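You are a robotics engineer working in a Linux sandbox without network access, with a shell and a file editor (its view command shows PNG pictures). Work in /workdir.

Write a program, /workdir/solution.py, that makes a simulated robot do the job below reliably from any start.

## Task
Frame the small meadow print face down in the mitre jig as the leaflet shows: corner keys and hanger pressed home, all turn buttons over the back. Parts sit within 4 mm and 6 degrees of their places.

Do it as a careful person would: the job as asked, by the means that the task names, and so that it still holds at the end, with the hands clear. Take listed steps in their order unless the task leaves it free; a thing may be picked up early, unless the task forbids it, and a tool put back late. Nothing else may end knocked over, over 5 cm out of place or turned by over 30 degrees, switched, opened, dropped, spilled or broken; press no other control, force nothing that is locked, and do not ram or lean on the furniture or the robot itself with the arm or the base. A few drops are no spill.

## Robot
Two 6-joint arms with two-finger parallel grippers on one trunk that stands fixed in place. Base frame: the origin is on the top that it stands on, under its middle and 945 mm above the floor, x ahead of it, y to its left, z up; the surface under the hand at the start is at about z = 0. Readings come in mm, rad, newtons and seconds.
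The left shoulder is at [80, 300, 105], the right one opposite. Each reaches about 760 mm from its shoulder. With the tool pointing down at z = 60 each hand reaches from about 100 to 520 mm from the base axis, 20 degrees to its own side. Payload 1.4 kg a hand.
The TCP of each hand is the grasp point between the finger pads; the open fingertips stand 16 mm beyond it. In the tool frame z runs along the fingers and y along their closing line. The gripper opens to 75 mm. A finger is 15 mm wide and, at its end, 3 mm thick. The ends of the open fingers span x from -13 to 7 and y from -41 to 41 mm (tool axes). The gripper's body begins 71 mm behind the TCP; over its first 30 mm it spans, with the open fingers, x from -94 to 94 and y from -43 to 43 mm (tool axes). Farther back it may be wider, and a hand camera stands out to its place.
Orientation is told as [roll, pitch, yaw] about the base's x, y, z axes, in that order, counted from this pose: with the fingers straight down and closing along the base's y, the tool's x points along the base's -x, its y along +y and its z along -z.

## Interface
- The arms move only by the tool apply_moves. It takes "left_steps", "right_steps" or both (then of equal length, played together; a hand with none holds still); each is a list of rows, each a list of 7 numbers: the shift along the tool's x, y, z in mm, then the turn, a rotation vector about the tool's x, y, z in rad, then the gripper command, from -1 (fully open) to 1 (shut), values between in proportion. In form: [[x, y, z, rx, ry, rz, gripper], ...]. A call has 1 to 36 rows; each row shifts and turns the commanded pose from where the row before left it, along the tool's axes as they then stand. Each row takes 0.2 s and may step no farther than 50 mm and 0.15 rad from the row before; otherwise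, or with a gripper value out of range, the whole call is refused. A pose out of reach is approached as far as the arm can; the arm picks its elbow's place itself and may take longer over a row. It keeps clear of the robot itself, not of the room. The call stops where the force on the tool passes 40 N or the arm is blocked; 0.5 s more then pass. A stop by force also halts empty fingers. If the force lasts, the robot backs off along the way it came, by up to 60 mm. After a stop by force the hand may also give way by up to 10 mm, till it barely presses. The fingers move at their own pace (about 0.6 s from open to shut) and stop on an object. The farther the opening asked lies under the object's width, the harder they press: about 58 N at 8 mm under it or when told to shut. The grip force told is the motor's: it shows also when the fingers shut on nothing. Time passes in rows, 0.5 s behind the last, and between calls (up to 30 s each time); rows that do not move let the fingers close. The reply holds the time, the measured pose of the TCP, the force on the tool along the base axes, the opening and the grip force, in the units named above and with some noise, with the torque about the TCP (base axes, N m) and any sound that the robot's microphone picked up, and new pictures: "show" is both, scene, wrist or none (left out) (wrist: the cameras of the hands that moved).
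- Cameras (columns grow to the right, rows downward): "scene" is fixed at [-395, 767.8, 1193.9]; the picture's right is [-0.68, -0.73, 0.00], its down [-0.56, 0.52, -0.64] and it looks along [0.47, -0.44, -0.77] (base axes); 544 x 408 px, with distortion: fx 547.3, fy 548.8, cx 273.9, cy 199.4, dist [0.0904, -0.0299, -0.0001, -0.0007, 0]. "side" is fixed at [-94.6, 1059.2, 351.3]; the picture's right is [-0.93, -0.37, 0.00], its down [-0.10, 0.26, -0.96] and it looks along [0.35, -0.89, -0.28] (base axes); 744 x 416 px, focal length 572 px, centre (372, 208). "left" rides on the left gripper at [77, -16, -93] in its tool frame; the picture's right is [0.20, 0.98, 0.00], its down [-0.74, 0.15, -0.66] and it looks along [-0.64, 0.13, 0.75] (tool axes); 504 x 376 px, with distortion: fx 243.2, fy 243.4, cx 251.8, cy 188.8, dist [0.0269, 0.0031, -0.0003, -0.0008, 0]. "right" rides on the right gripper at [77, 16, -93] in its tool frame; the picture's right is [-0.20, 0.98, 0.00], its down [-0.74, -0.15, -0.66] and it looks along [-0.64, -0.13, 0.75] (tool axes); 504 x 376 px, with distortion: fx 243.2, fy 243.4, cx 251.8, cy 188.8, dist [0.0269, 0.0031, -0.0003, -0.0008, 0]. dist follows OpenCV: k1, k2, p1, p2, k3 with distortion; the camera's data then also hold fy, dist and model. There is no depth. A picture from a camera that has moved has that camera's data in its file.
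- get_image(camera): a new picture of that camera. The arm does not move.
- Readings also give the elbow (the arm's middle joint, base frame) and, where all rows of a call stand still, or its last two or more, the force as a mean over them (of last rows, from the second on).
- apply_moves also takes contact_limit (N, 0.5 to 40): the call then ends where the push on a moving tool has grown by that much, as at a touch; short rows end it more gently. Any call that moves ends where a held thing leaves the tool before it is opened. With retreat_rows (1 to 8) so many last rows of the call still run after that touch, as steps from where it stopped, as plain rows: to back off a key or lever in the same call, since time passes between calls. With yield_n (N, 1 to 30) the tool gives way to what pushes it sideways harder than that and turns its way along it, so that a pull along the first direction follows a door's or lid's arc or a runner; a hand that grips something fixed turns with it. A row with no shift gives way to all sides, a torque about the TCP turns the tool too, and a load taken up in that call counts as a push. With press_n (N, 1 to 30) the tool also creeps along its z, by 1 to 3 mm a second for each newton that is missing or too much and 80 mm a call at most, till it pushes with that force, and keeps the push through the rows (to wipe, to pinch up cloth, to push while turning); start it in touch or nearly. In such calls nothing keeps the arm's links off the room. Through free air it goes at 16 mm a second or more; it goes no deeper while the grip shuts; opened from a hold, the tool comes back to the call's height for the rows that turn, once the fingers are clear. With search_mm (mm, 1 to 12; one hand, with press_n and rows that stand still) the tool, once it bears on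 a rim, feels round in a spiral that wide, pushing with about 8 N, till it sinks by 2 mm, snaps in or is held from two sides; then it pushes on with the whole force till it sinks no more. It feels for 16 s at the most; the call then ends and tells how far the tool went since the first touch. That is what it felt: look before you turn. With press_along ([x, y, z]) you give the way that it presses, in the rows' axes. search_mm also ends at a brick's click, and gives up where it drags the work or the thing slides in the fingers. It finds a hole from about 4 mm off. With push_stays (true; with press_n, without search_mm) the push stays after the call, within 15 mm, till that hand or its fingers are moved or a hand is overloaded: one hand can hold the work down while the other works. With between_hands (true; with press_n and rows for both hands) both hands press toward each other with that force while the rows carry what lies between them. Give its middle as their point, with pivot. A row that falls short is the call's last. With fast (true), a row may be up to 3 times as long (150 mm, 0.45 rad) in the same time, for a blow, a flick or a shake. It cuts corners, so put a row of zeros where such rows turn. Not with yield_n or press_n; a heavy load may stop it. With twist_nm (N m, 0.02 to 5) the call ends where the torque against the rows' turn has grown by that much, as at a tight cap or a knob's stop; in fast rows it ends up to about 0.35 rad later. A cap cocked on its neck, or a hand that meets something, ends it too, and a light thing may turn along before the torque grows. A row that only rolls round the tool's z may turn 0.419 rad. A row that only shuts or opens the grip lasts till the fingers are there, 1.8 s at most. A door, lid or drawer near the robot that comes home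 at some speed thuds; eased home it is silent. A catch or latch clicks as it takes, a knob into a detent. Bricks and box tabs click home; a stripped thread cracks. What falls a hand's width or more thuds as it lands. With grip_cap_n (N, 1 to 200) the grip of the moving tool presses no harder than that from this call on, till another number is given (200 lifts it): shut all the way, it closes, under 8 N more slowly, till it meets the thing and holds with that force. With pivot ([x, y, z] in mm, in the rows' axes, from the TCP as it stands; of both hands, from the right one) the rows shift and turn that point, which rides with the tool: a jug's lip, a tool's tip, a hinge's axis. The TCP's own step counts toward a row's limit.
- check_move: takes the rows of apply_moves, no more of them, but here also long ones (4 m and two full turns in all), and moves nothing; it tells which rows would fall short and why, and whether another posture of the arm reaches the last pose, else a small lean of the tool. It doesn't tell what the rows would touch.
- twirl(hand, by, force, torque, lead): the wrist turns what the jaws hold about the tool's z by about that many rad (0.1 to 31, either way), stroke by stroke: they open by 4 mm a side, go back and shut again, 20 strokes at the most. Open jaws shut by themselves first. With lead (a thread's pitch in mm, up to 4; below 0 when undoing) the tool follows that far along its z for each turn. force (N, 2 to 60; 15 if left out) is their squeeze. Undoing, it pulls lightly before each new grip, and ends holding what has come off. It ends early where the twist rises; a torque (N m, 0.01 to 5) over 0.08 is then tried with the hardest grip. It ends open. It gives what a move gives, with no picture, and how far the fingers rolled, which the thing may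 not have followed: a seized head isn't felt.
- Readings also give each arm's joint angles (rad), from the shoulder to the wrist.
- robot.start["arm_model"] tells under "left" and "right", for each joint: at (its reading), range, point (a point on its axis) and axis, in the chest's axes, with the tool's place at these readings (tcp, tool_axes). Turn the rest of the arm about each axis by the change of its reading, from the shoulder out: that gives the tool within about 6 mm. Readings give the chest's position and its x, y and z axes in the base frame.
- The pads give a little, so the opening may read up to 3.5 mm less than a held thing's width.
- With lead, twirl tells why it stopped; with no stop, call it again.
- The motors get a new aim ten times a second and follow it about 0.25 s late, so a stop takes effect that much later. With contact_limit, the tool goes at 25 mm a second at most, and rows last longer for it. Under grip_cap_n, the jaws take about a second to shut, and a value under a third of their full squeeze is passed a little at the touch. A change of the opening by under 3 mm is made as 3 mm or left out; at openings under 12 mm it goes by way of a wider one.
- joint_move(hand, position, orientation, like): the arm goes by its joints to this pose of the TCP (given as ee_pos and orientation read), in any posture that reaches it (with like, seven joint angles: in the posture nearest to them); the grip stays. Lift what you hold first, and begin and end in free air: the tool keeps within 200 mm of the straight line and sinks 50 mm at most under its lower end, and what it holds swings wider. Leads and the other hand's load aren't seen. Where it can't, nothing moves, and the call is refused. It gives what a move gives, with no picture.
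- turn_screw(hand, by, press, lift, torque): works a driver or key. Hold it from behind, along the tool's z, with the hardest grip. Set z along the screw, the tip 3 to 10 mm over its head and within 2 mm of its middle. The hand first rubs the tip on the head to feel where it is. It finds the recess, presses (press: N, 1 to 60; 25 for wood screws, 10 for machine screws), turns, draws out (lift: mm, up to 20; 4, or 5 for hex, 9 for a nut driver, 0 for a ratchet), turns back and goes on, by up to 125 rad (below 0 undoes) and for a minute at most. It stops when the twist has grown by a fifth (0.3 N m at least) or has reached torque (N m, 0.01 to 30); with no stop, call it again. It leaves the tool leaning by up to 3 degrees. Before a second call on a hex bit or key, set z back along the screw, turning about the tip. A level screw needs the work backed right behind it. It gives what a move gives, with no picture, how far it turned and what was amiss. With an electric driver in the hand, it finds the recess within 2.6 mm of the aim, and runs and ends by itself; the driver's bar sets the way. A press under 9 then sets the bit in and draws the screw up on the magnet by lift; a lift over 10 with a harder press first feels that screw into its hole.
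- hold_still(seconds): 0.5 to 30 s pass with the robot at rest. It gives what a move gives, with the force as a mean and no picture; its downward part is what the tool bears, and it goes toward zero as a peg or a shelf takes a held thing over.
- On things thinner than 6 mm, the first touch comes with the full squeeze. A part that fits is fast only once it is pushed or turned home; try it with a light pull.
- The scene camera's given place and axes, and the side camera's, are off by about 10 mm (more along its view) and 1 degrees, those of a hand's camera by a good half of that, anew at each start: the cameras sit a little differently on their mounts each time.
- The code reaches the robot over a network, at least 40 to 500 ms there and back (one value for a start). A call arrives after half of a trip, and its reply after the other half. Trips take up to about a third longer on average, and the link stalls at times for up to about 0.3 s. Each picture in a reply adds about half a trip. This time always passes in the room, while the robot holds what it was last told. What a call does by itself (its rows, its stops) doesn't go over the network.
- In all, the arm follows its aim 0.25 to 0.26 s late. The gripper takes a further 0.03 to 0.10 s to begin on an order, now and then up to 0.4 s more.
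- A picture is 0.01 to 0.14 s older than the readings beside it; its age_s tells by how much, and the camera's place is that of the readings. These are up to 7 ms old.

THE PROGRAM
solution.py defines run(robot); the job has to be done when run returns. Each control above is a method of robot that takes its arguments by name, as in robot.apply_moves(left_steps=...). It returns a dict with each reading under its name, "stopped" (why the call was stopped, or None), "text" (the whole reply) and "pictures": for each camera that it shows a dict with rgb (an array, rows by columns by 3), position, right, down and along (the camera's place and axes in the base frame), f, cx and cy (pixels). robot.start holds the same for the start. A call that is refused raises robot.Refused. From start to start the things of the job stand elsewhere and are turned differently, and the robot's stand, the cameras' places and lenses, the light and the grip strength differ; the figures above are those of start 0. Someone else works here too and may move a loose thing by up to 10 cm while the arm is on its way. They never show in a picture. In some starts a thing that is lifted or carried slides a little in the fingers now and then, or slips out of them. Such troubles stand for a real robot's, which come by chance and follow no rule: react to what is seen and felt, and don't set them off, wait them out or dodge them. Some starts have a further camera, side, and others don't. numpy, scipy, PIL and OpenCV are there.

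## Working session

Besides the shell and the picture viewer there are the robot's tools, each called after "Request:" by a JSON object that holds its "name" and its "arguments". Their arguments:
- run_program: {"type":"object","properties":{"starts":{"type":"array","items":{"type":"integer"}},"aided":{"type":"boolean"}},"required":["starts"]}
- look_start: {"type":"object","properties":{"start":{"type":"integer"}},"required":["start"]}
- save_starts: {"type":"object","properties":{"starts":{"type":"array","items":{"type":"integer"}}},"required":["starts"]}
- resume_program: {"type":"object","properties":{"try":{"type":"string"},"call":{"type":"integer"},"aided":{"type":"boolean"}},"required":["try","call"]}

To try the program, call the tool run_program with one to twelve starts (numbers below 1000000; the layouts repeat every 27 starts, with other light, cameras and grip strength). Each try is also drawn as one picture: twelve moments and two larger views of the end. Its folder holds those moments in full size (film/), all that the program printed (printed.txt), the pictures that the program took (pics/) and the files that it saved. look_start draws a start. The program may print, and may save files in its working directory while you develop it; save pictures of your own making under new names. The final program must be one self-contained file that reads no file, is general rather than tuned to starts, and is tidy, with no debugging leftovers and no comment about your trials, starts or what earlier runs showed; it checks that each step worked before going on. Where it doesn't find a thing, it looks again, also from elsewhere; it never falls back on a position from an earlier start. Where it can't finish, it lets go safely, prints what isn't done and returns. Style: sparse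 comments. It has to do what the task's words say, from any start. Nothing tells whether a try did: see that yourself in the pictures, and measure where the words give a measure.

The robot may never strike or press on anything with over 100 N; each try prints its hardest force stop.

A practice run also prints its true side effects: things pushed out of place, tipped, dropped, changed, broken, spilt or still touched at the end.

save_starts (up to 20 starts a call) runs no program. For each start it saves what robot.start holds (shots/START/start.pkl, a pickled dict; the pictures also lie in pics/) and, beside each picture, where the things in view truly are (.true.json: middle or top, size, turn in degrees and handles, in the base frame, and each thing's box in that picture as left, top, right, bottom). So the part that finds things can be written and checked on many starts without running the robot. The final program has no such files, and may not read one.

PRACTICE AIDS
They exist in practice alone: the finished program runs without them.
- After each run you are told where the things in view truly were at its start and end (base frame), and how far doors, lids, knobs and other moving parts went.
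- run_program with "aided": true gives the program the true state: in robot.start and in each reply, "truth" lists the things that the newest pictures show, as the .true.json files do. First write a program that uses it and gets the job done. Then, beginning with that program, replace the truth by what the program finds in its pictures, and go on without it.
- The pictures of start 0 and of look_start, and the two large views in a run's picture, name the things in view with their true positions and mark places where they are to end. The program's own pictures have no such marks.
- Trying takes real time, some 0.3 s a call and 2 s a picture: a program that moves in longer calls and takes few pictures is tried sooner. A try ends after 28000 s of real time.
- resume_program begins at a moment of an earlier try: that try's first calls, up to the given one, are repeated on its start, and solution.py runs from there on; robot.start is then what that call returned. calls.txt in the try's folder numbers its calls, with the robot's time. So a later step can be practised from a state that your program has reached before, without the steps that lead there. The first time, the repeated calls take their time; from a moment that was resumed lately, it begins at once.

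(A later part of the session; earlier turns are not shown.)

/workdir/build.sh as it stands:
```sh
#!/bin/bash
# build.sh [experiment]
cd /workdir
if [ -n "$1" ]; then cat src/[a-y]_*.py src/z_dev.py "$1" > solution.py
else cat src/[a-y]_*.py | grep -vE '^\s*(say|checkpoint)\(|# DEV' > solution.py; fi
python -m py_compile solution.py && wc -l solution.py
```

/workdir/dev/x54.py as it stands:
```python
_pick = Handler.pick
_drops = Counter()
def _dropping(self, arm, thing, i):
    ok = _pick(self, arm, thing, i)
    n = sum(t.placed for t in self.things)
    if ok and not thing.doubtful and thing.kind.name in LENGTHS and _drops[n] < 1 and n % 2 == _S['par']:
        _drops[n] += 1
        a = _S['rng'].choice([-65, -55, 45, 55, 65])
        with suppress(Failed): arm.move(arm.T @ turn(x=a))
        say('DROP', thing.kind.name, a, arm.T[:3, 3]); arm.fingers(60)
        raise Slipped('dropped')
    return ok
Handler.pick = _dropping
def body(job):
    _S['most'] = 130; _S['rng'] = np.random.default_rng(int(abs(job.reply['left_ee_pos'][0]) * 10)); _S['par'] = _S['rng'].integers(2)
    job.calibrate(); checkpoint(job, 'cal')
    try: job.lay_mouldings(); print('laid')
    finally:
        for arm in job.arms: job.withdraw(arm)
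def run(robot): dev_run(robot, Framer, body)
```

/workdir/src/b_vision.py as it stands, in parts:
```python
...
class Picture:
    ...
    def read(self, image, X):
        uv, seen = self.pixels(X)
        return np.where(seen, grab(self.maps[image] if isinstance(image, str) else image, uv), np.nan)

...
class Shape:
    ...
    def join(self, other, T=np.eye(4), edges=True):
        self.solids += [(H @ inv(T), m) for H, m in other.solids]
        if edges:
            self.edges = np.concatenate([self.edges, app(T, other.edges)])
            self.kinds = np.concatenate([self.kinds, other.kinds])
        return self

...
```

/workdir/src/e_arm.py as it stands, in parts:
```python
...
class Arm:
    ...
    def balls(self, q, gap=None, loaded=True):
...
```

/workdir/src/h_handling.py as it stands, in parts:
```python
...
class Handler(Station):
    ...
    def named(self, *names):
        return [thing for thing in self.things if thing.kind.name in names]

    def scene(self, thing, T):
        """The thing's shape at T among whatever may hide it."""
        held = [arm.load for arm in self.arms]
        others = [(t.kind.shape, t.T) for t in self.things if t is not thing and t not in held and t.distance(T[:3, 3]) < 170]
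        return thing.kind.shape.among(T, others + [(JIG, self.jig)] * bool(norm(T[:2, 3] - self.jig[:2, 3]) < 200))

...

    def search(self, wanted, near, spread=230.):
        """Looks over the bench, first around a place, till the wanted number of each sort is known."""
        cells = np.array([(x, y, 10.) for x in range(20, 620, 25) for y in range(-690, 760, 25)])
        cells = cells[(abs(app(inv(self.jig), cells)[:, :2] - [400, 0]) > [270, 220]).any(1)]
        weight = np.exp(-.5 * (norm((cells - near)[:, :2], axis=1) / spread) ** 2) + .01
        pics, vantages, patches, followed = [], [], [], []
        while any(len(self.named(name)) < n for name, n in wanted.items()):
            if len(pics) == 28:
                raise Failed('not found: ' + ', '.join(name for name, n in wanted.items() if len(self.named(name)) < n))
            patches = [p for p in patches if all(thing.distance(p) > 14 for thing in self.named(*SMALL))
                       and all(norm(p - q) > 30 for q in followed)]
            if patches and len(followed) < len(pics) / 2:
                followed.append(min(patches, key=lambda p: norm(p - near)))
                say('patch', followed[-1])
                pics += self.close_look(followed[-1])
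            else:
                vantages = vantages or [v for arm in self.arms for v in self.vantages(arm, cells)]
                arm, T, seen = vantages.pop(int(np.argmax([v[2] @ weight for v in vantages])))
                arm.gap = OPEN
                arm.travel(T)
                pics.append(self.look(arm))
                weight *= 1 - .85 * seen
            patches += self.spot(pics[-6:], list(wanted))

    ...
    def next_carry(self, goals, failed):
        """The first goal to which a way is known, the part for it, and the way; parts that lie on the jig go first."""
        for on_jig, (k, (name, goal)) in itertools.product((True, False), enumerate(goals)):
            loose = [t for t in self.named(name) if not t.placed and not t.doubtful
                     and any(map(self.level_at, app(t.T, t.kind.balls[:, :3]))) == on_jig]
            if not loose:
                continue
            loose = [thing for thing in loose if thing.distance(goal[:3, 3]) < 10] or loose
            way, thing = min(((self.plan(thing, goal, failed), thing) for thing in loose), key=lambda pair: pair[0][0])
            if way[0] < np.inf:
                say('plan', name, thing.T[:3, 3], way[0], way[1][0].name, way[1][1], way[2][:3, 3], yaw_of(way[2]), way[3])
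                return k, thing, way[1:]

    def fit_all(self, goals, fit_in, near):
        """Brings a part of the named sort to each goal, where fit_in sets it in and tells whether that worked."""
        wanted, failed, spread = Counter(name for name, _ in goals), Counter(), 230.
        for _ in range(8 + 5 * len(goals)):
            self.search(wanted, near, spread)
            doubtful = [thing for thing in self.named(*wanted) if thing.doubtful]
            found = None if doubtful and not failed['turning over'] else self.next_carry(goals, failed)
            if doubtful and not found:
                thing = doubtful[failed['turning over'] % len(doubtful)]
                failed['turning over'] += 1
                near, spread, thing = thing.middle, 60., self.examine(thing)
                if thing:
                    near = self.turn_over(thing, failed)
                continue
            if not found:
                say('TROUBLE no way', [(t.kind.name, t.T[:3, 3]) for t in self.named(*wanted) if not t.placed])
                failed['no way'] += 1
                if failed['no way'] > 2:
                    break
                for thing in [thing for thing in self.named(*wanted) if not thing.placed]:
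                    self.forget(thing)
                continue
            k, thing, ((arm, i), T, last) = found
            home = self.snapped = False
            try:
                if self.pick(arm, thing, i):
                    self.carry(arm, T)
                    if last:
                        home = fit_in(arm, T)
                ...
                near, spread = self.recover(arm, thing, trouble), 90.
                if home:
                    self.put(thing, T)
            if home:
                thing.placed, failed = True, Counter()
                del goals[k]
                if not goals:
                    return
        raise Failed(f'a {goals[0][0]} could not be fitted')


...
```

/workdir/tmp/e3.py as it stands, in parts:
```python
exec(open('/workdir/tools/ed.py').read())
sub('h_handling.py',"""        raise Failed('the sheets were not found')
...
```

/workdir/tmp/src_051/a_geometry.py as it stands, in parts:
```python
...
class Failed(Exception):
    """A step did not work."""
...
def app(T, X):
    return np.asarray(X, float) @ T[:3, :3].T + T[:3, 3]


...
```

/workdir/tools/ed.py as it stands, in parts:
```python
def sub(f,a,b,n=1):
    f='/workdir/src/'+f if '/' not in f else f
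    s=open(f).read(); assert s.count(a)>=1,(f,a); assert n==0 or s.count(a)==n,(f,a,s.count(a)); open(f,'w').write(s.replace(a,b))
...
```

View /workdir/tmp/a.png

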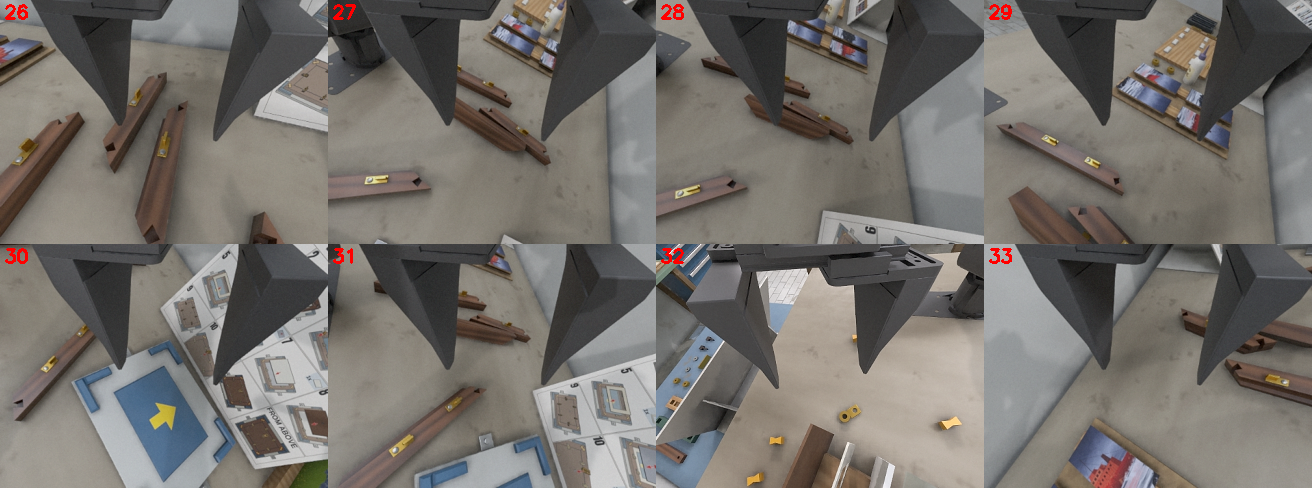

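```bash
cd /workdir && python - <<'EOF'
exec(open('tools/ed.py').read())
f='src/h_handling.py'
sub(f,"def search(self, wanted, near, spread=230.):","def search(self, wanted, near, spread=230., patience=28):")
sub(f,"""        while any(len(self.named(name)) < n for name, n in wanted.items()):
            if len(pics) == 28:
                raise Failed('not found: ' + ', '.join(name for name, n in wanted.items() if len(self.named(name)) < n))
""","""        while len(pics) < patience and any(len(self.named(name)) < n for name, n in wanted.items()):
""")
sub(f,"""    def scene(self, thing, T):""","""    def loose(self, *names):
        return [thing for thing in self.named(*names) if not thing.placed]

    def scene(self, thing, T):""")
sub(f,"""            loose = [t for t in self.named(name) if not t.placed and not t.doubtful
                     and any(map(self.level_at, app(t.T, t.kind.balls[:, :3]))) == on_jig]
""","""            loose = [t for t in self.loose(name) if not t.doubtful and any(map(self.level_at, app(t.T, t.kind.balls[:, :3]))) == on_jig]
""")
sub(f,"""            self.search(wanted, near, spread)
            doubtful""","""            self.search(wanted, near, spread, 8 if self.loose(*wanted) else 28)  # parts that touch show once one of them is gone
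            if not self.loose(*wanted):
                raise Failed(f'a {goals[0][0]} part was not found')
            doubtful""")
sub(f,"""                for thing in [thing for thing in self.named(*wanted) if not thing.placed]:
""","""                for thing in self.loose(*wanted):
""")
sub(f,"f'a {goals[0][0]} could not be fitted'","f'a {goals[0][0]} part could not be fitted'")
EOF
python - <<'EOF'
import glob,re,collections
C=collections.Counter(); N=0
for f in sorted(glob.glob('/workdir/runs/0*/log.txt')):
    t=open(f,errors='ignore').read()
    if 'DROP' in t: continue
    stage='?'; full='CHECKPOINT lay_sheets' in t or 'handed' in t
    N+=full
    for l in t.split('\n'):
        m=re.search(r'\] (plan|draw) (\w+)',l)
        if m: stage=m.group(2)
        if 'handover' in l: stage+='/handover'
        if 'CHECKPOINT handed' in l: stage=stage.split('/')[0]+'/left'
        if 'ODD' in l and 'left the tool' in l:
            C[stage]+=1
            if stage.split('/')[0] in ('glazing','mount','print','foam','back'): print(f,stage,l[:150])
print(N,C)
EOF
```

```text
/workdir/runs/048_start122/log.txt glazing [524 p77] ODD apply_moves {} {'stopped': 'stopped in row 6 (right hand): the held thing left the tool; the commanded pose is now the measured one', 's
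77 Counter({'long': 5, 'short': 4, 'hanger': 2, 'glazing': 1, 'key': 1})
```

```bash
cd /workdir && ./build.sh dev/x54.py
```

```text
2386 solution.py
```

Request:
{"name": "run_program", "arguments": {"starts": [171,198,176,177], "aided": true}}

```text
start 171: the program ran to its end; ended at 540 s after 286 calls; force stops 0; side effects: none; picture: runs/056_start171/film.png
truly, at the start (base frame, mm): long walnut moulding middle [207.0, 97.0, 11.0], turned 31.0 degrees; short walnut moulding middle [402.0, 296.0, 11.0], turned -4.0 degrees; long walnut moulding middle [255.0, 370.0, 11.0], turned 3.0 degrees; short walnut moulding middle [341.0, 237.0, 11.0], turned 4.0 degrees; acrylic glazing middle [464.0, -381.0, 70.0], turned -6.0 degrees; window mount middle [457.0, -453.0, 70.0], turned -6.0 degrees; small meadow print middle [468.0, -345.0, 70.0], turned -6.0 degrees; foam filler sheet middle [460.0, -418.0, 70.0], turned -6.0 degrees; hardboard back middle [453.0, -492.0, 70.0], turned -6.0 degrees; dovetail key middle [297.0, -327.0, 8.0], turned 172.0 degrees; dovetail key middle [174.0, -485.0, 8.0], turned -26.0 degrees; dovetail key middle [465.0, -578.0, 8.0], turned -8.0 degrees; dovetail key middle [405.0, -568.0, 8.0], turned -24.0 degrees; press-on hanger middle [326.0, -463.0, 5.0], turned 49.0 degrees; third turn button middle [413.0, 297.0, 26.0], turned to 0.0 degrees (shut 0.0, open 110.0); sixth turn button middle [351.0, 239.0, 26.0], turned to 0.0 degrees (shut 0.0, open 110.0)
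truly, at the end (base frame, mm): long walnut moulding middle [374.0, -86.0, 23.0], turned 90.0 degrees; short walnut moulding middle [300.0, -185.0, 23.0], turned 0.0 degrees; long walnut moulding middle [226.0, -85.0, 23.0], turned -90.0 degrees; short walnut moulding middle [299.0, 15.0, 23.0], turned 180.0 degrees; acrylic glazing middle [464.0, -381.0, 70.0], turned -6.0 degrees; window mount middle [457.0, -453.0, 70.0], turned -6.0 degrees; small meadow print middle [468.0, -345.0, 70.0], turned -6.0 degrees; foam filler sheet middle [460.0, -418.0, 70.0], turned -6.0 degrees; hardboard back middle [453.0, -492.0, 70.0], turned -6.0 degrees; dovetail key middle [297.0, -327.0, 8.0], turned 172.0 degrees; dovetail key middle [174.0, -485.0, 8.0], turned -26.0 degrees; dovetail key middle [465.0, -578.0, 8.0], turned -8.0 degrees; dovetail key middle [405.0, -568.0, 8.0], turned -24.0 degrees; press-on hanger middle [326.0, -463.0, 5.0], turned 49.0 degrees; wave print middle [293.0, 585.0, 21.0], turned -90.0 degrees; bow print middle [293.0, 675.0, 21.0], turned -90.0 degrees
truly, parts that move: third turn button turns from 0 (shut) to 110 (open) degrees: 0 at the start, 0 to 0 on the way, 0 at the end; sixth turn button turns from 0 (shut) to 110 (open) degrees: 0 at the start, 0 to 0 on the way, 0 at the end; fourth turn button turns from 0 (shut) to 110 (open) degrees: 0 at the start, 0 to 0 on the way, 0 at the end; fifth turn button turns from 0 (shut) to 110 (open) degrees: 0 at the start, 0 to 0 on the way, 0 at the end; second turn button turns from 0 (shut) to 110 (open) degrees: 0 at the start, 0 to 0 on the way, 0 at the end; first turn button turns from 0 (shut) to 110 (open) degrees: 0 at the start, 0 to 0 on the way, 0 at the end
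laid

start 198: the program ran to its end; ended at 631 s after 291 calls; force stops 0; side effects: none; picture: runs/056_start198/film.png
truly, at the start (base frame, mm): long walnut moulding middle [207.0, 97.0, 11.0], turned 31.0 degrees; short walnut moulding middle [402.0, 296.0, 11.0], turned -4.0 degrees; long walnut moulding middle [255.0, 370.0, 11.0], turned 3.0 degrees; short walnut moulding middle [341.0, 237.0, 11.0], turned 4.0 degrees; acrylic glazing middle [464.0, -381.0, 70.0], turned -6.0 degrees; window mount middle [457.0, -453.0, 70.0], turned -6.0 degrees; small meadow print middle [468.0, -345.0, 70.0], turned -6.0 degrees; foam filler sheet middle [460.0, -418.0, 70.0], turned -6.0 degrees; hardboard back middle [453.0, -492.0, 70.0], turned -6.0 degrees; dovetail key middle [297.0, -327.0, 8.0], turned 172.0 degrees; dovetail key middle [174.0, -485.0, 8.0], turned -26.0 degrees; dovetail key middle [465.0, -578.0, 8.0], turned -8.0 degrees; dovetail key middle [405.0, -568.0, 8.0], turned -24.0 degrees; press-on hanger middle [326.0, -463.0, 5.0], turned 49.0 degrees; third turn button middle [413.0, 297.0, 26.0], turned to 0.0 degrees (shut 0.0, open 110.0); sixth turn button middle [351.0, 239.0, 26.0], turned to 0.0 degrees (shut 0.0, open 110.0)
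truly, at the end (base frame, mm): long walnut moulding middle [374.0, -86.0, 23.0], turned 90.0 degrees; short walnut moulding middle [299.0, 14.0, 23.0], turned 180.0 degrees; long walnut moulding middle [226.0, -86.0, 23.0], turned -90.0 degrees; short walnut moulding middle [301.0, -185.0, 23.0], turned 0.0 degrees; acrylic glazing middle [464.0, -381.0, 70.0], turned -6.0 degrees; window mount middle [457.0, -453.0, 70.0], turned -6.0 degrees; small meadow print middle [468.0, -345.0, 70.0], turned -6.0 degrees; foam filler sheet middle [460.0, -418.0, 70.0], turned -6.0 degrees; hardboard back middle [453.0, -492.0, 70.0], turned -6.0 degrees; dovetail key middle [297.0, -327.0, 8.0], turned 172.0 degrees; dovetail key middle [174.0, -485.0, 8.0], turned -26.0 degrees; dovetail key middle [465.0, -578.0, 8.0], turned -8.0 degrees; dovetail key middle [405.0, -568.0, 8.0], turned -24.0 degrees; press-on hanger middle [326.0, -463.0, 5.0], turned 49.0 degrees; wave print middle [293.0, 585.0, 21.0], turned -90.0 degrees; bow print middle [293.0, 675.0, 21.0], turned -90.0 degrees
truly, parts that move: third turn button turns from 0 (shut) to 110 (open) degrees: 0 at the start, 0 to 0 on the way, 0 at the end; sixth turn button turns from 0 (shut) to 110 (open) degrees: 0 at the start, 0 to 0 on the way, 0 at the end; fourth turn button turns from 0 (shut) to 110 (open) degrees: 0 at the start, 0 to 0 on the way, 0 at the end; fifth turn button turns from 0 (shut) to 110 (open) degrees: 0 at the start, 0 to 0 on the way, 0 at the end; second turn button turns from 0 (shut) to 110 (open) degrees: 0 at the start, 0 to 1.2 on the way, 1.2 at the end; first turn button turns from 0 (shut) to 110 (open) degrees: 0 at the start, 0 to 1.1 on the way, 1.1 at the end
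laid

start 176: the program ran to its end; ended at 576 s after 311 calls; force stops 0; side effects: none; picture: runs/056_start176/film.png
truly, at the start (base frame, mm): long walnut moulding middle [301.0, 338.0, 11.0], turned 16.0 degrees; short walnut moulding middle [331.0, 545.0, 11.0], turned -6.0 degrees; long walnut moulding middle [484.0, 632.0, 11.0], turned -12.0 degrees; short walnut moulding middle [454.0, 450.0, 11.0], turned -1.0 degrees; acrylic glazing middle [446.0, -178.0, 70.0], turned 2.0 degrees; window mount middle [448.0, -248.0, 70.0], turned 2.0 degrees; small meadow print middle [445.0, -142.0, 70.0], turned 2.0 degrees; foam filler sheet middle [447.0, -215.0, 70.0], turned 2.0 degrees; hardboard back middle [449.0, -289.0, 70.0], turned 2.0 degrees; dovetail key middle [187.0, -70.0, 8.0], turned 149.0 degrees; dovetail key middle [177.0, -209.0, 8.0], turned 80.0 degrees; dovetail key middle [489.0, -352.0, 8.0], turned 55.0 degrees; dovetail key middle [250.0, -262.0, 8.0], turned -7.0 degrees; press-on hanger middle [348.0, -63.0, 5.0], turned 49.0 degrees; second turn button middle [348.0, 354.0, 26.0], turned to 0.0 degrees (shut 0.0, open 110.0); slotted sheet holder middle [447.0, -215.0, 13.0], turned -88.0 degrees
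truly, at the end (base frame, mm): long walnut moulding middle [374.0, 114.0, 23.0], turned 90.0 degrees; short walnut moulding middle [299.0, 215.0, 23.0], turned 180.0 degrees; long walnut moulding middle [225.0, 115.0, 23.0], turned -90.0 degrees; short walnut moulding middle [299.0, 15.0, 23.0], turned 0.0 degrees; acrylic glazing middle [446.0, -178.0, 70.0], turned 2.0 degrees; window mount middle [448.0, -248.0, 70.0], turned 2.0 degrees; small meadow print middle [445.0, -142.0, 70.0], turned 2.0 degrees; foam filler sheet middle [447.0, -215.0, 70.0], turned 2.0 degrees; hardboard back middle [449.0, -289.0, 70.0], turned 2.0 degrees; dovetail key middle [187.0, -70.0, 8.0], turned 149.0 degrees; dovetail key middle [177.0, -209.0, 8.0], turned 80.0 degrees; dovetail key middle [489.0, -352.0, 8.0], turned 55.0 degrees; dovetail key middle [250.0, -262.0, 8.0], turned -7.0 degrees; press-on hanger middle [348.0, -63.0, 5.0], turned 49.0 degrees; third turn button middle [289.0, 212.0, 38.0], turned to 1.3 degrees (shut 0.0, open 110.0); fourth turn button middle [228.0, 145.0, 38.0], turned to 0.8 degrees (shut 0.0, open 110.0)
truly, parts that move: second turn button turns from 0 (shut) to 110 (open) degrees: 0 at the start, 0 to 0 on the way, 0 at the end; first turn button turns from 0 (shut) to 110 (open) degrees: 0 at the start, 0 to 0 on the way, 0 at the end; third turn button turns from 0 (shut) to 110 (open) degrees: 0 at the start, 0 to 1.3 on the way, 1.3 at the end; sixth turn button turns from 0 (shut) to 110 (open) degrees: 0 at the start, 0 to 0 on the way, 0 at the end; fourth turn button turns from 0 (shut) to 110 (open) degrees: 0 at the start, 0 to 0.8 on the way, 0.8 at the end; fifth turn button turns from 0 (shut) to 110 (open) degrees: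 0 at the start, 0 to 3 on the way, 3 at the end
laid

start 177: the program ran to its end; ended at 813 s after 361 calls; force stops 0; side effects: none; picture: runs/056_start177/film.png
truly, at the start (base frame, mm): long walnut moulding middle [268.0, 167.0, 11.0], turned 35.0 degrees; short walnut moulding middle [344.0, 288.0, 11.0], turned -3.0 degrees; long walnut moulding middle [420.0, 350.0, 11.0], turned -2.0 degrees; short walnut moulding middle [390.0, 440.0, 11.0], turned -4.0 degrees; acrylic glazing middle [474.0, -411.0, 70.0], turned 13.0 degrees; window mount middle [489.0, -482.0, 70.0], turned 13.0 degrees; small meadow print middle [466.0, -376.0, 70.0], turned 13.0 degrees; foam filler sheet middle [482.0, -448.0, 70.0], turned 13.0 degrees; hardboard back middle [498.0, -520.0, 70.0], turned 13.0 degrees; dovetail key middle [332.0, -413.0, 8.0], turned 103.0 degrees; dovetail key middle [229.0, -225.0, 8.0], turned 47.0 degrees; dovetail key middle [296.0, -342.0, 8.0], turned 31.0 degrees; dovetail key middle [306.0, -490.0, 8.0], turned 137.0 degrees; press-on hanger middle [306.0, -552.0, 5.0], turned -168.0 degrees; third turn button middle [355.0, 289.0, 26.0], turned to 0.0 degrees (shut 0.0, open 110.0); fourth turn button middle [391.0, 353.0, 26.0], turned to 0.0 degrees (shut 0.0, open 110.0)
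truly, at the end (base frame, mm): long walnut moulding middle [374.0, -86.0, 23.0], turned 90.0 degrees; short walnut moulding middle [301.0, -185.0, 23.0], turned 0.0 degrees; long walnut moulding middle [226.0, -85.0, 23.0], turned -90.0 degrees; short walnut moulding middle [300.0, 15.0, 23.0], turned 180.0 degrees; acrylic glazing middle [474.0, -411.0, 70.0], turned 13.0 degrees; window mount middle [489.0, -482.0, 70.0], turned 13.0 degrees; small meadow print middle [466.0, -376.0, 70.0], turned 13.0 degrees; foam filler sheet middle [482.0, -448.0, 70.0], turned 13.0 degrees; hardboard back middle [498.0, -520.0, 70.0], turned 13.0 degrees; dovetail key middle [332.0, -413.0, 8.0], turned 103.0 degrees; dovetail key middle [229.0, -225.0, 8.0], turned 47.0 degrees; dovetail key middle [296.0, -342.0, 8.0], turned 31.0 degrees; dovetail key middle [306.0, -490.0, 8.0], turned 137.0 degrees; press-on hanger middle [306.0, -552.0, 5.0], turned -168.0 degrees; wave print middle [293.0, 585.0, 21.0], turned -90.0 degrees; bow print middle [293.0, 675.0, 21.0], turned -90.0 degrees
truly, parts that move: third turn button turns from 0 (shut) to 110 (open) degrees: 0 at the start, 0 to 0.3 on the way, 0.3 at the end; fourth turn button turns from 0 (shut) to 110 (open) degrees: 0 at the start, 0 to 0 on the way, 0 at the end; sixth turn button turns from 0 (shut) to 110 (open) degrees: 0 at the start, 0 to 1 on the way, 1 at the end; first turn button turns from 0 (shut) to 110 (open) degrees: 0 at the start, 0 to 0 on the way, 0 at the end; second turn button turns from 0 (shut) to 110 (open) degrees: 0 at the start, 0 to 0 on the way, 0 at the end; fifth turn button turns from 0 (shut) to 110 (open) degrees: 0 at the start, 0 to 0 on the way, 0 at the end
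laid
```

```bash
cd /workdir && ./build.sh && python tools/unused.py; grep -nE "say\(|checkpoint|DEV|_S\[|truth|open\(|pickle" solution.py; cp solution.py tmp/final_057.py; rm -rf tmp/src_057; cp -r src tmp/src_057; sed -n 1,30p solution.py; awk 'length>150' solution.py | wc -l
```

```text
2257 solution.py
unused def run
longest 145 29
"""Frames the small meadow print face down in the mitre jig, as the leaflet shows.

Lengths are in mm, poses are 4 x 4 matrices in the base frame with z = 0 on the bench.
"""
import itertools
from collections import Counter
from contextlib import suppress

import cv2
import numpy as np
from scipy.spatial import ConvexHull
from scipy.spatial.transform import Rotation

# ---------------------------------------------------------------- geometry

norm = np.linalg.norm
rad = np.radians
DOWN = np.diag([-1., 1., -1.])
UP = np.array([0., 0., 1.])


class Failed(Exception):
    """A step did not work."""


def rot(v):
    return cv2.Rodrigues(np.array(v, float))[0]


def rotvec(R):
0
```

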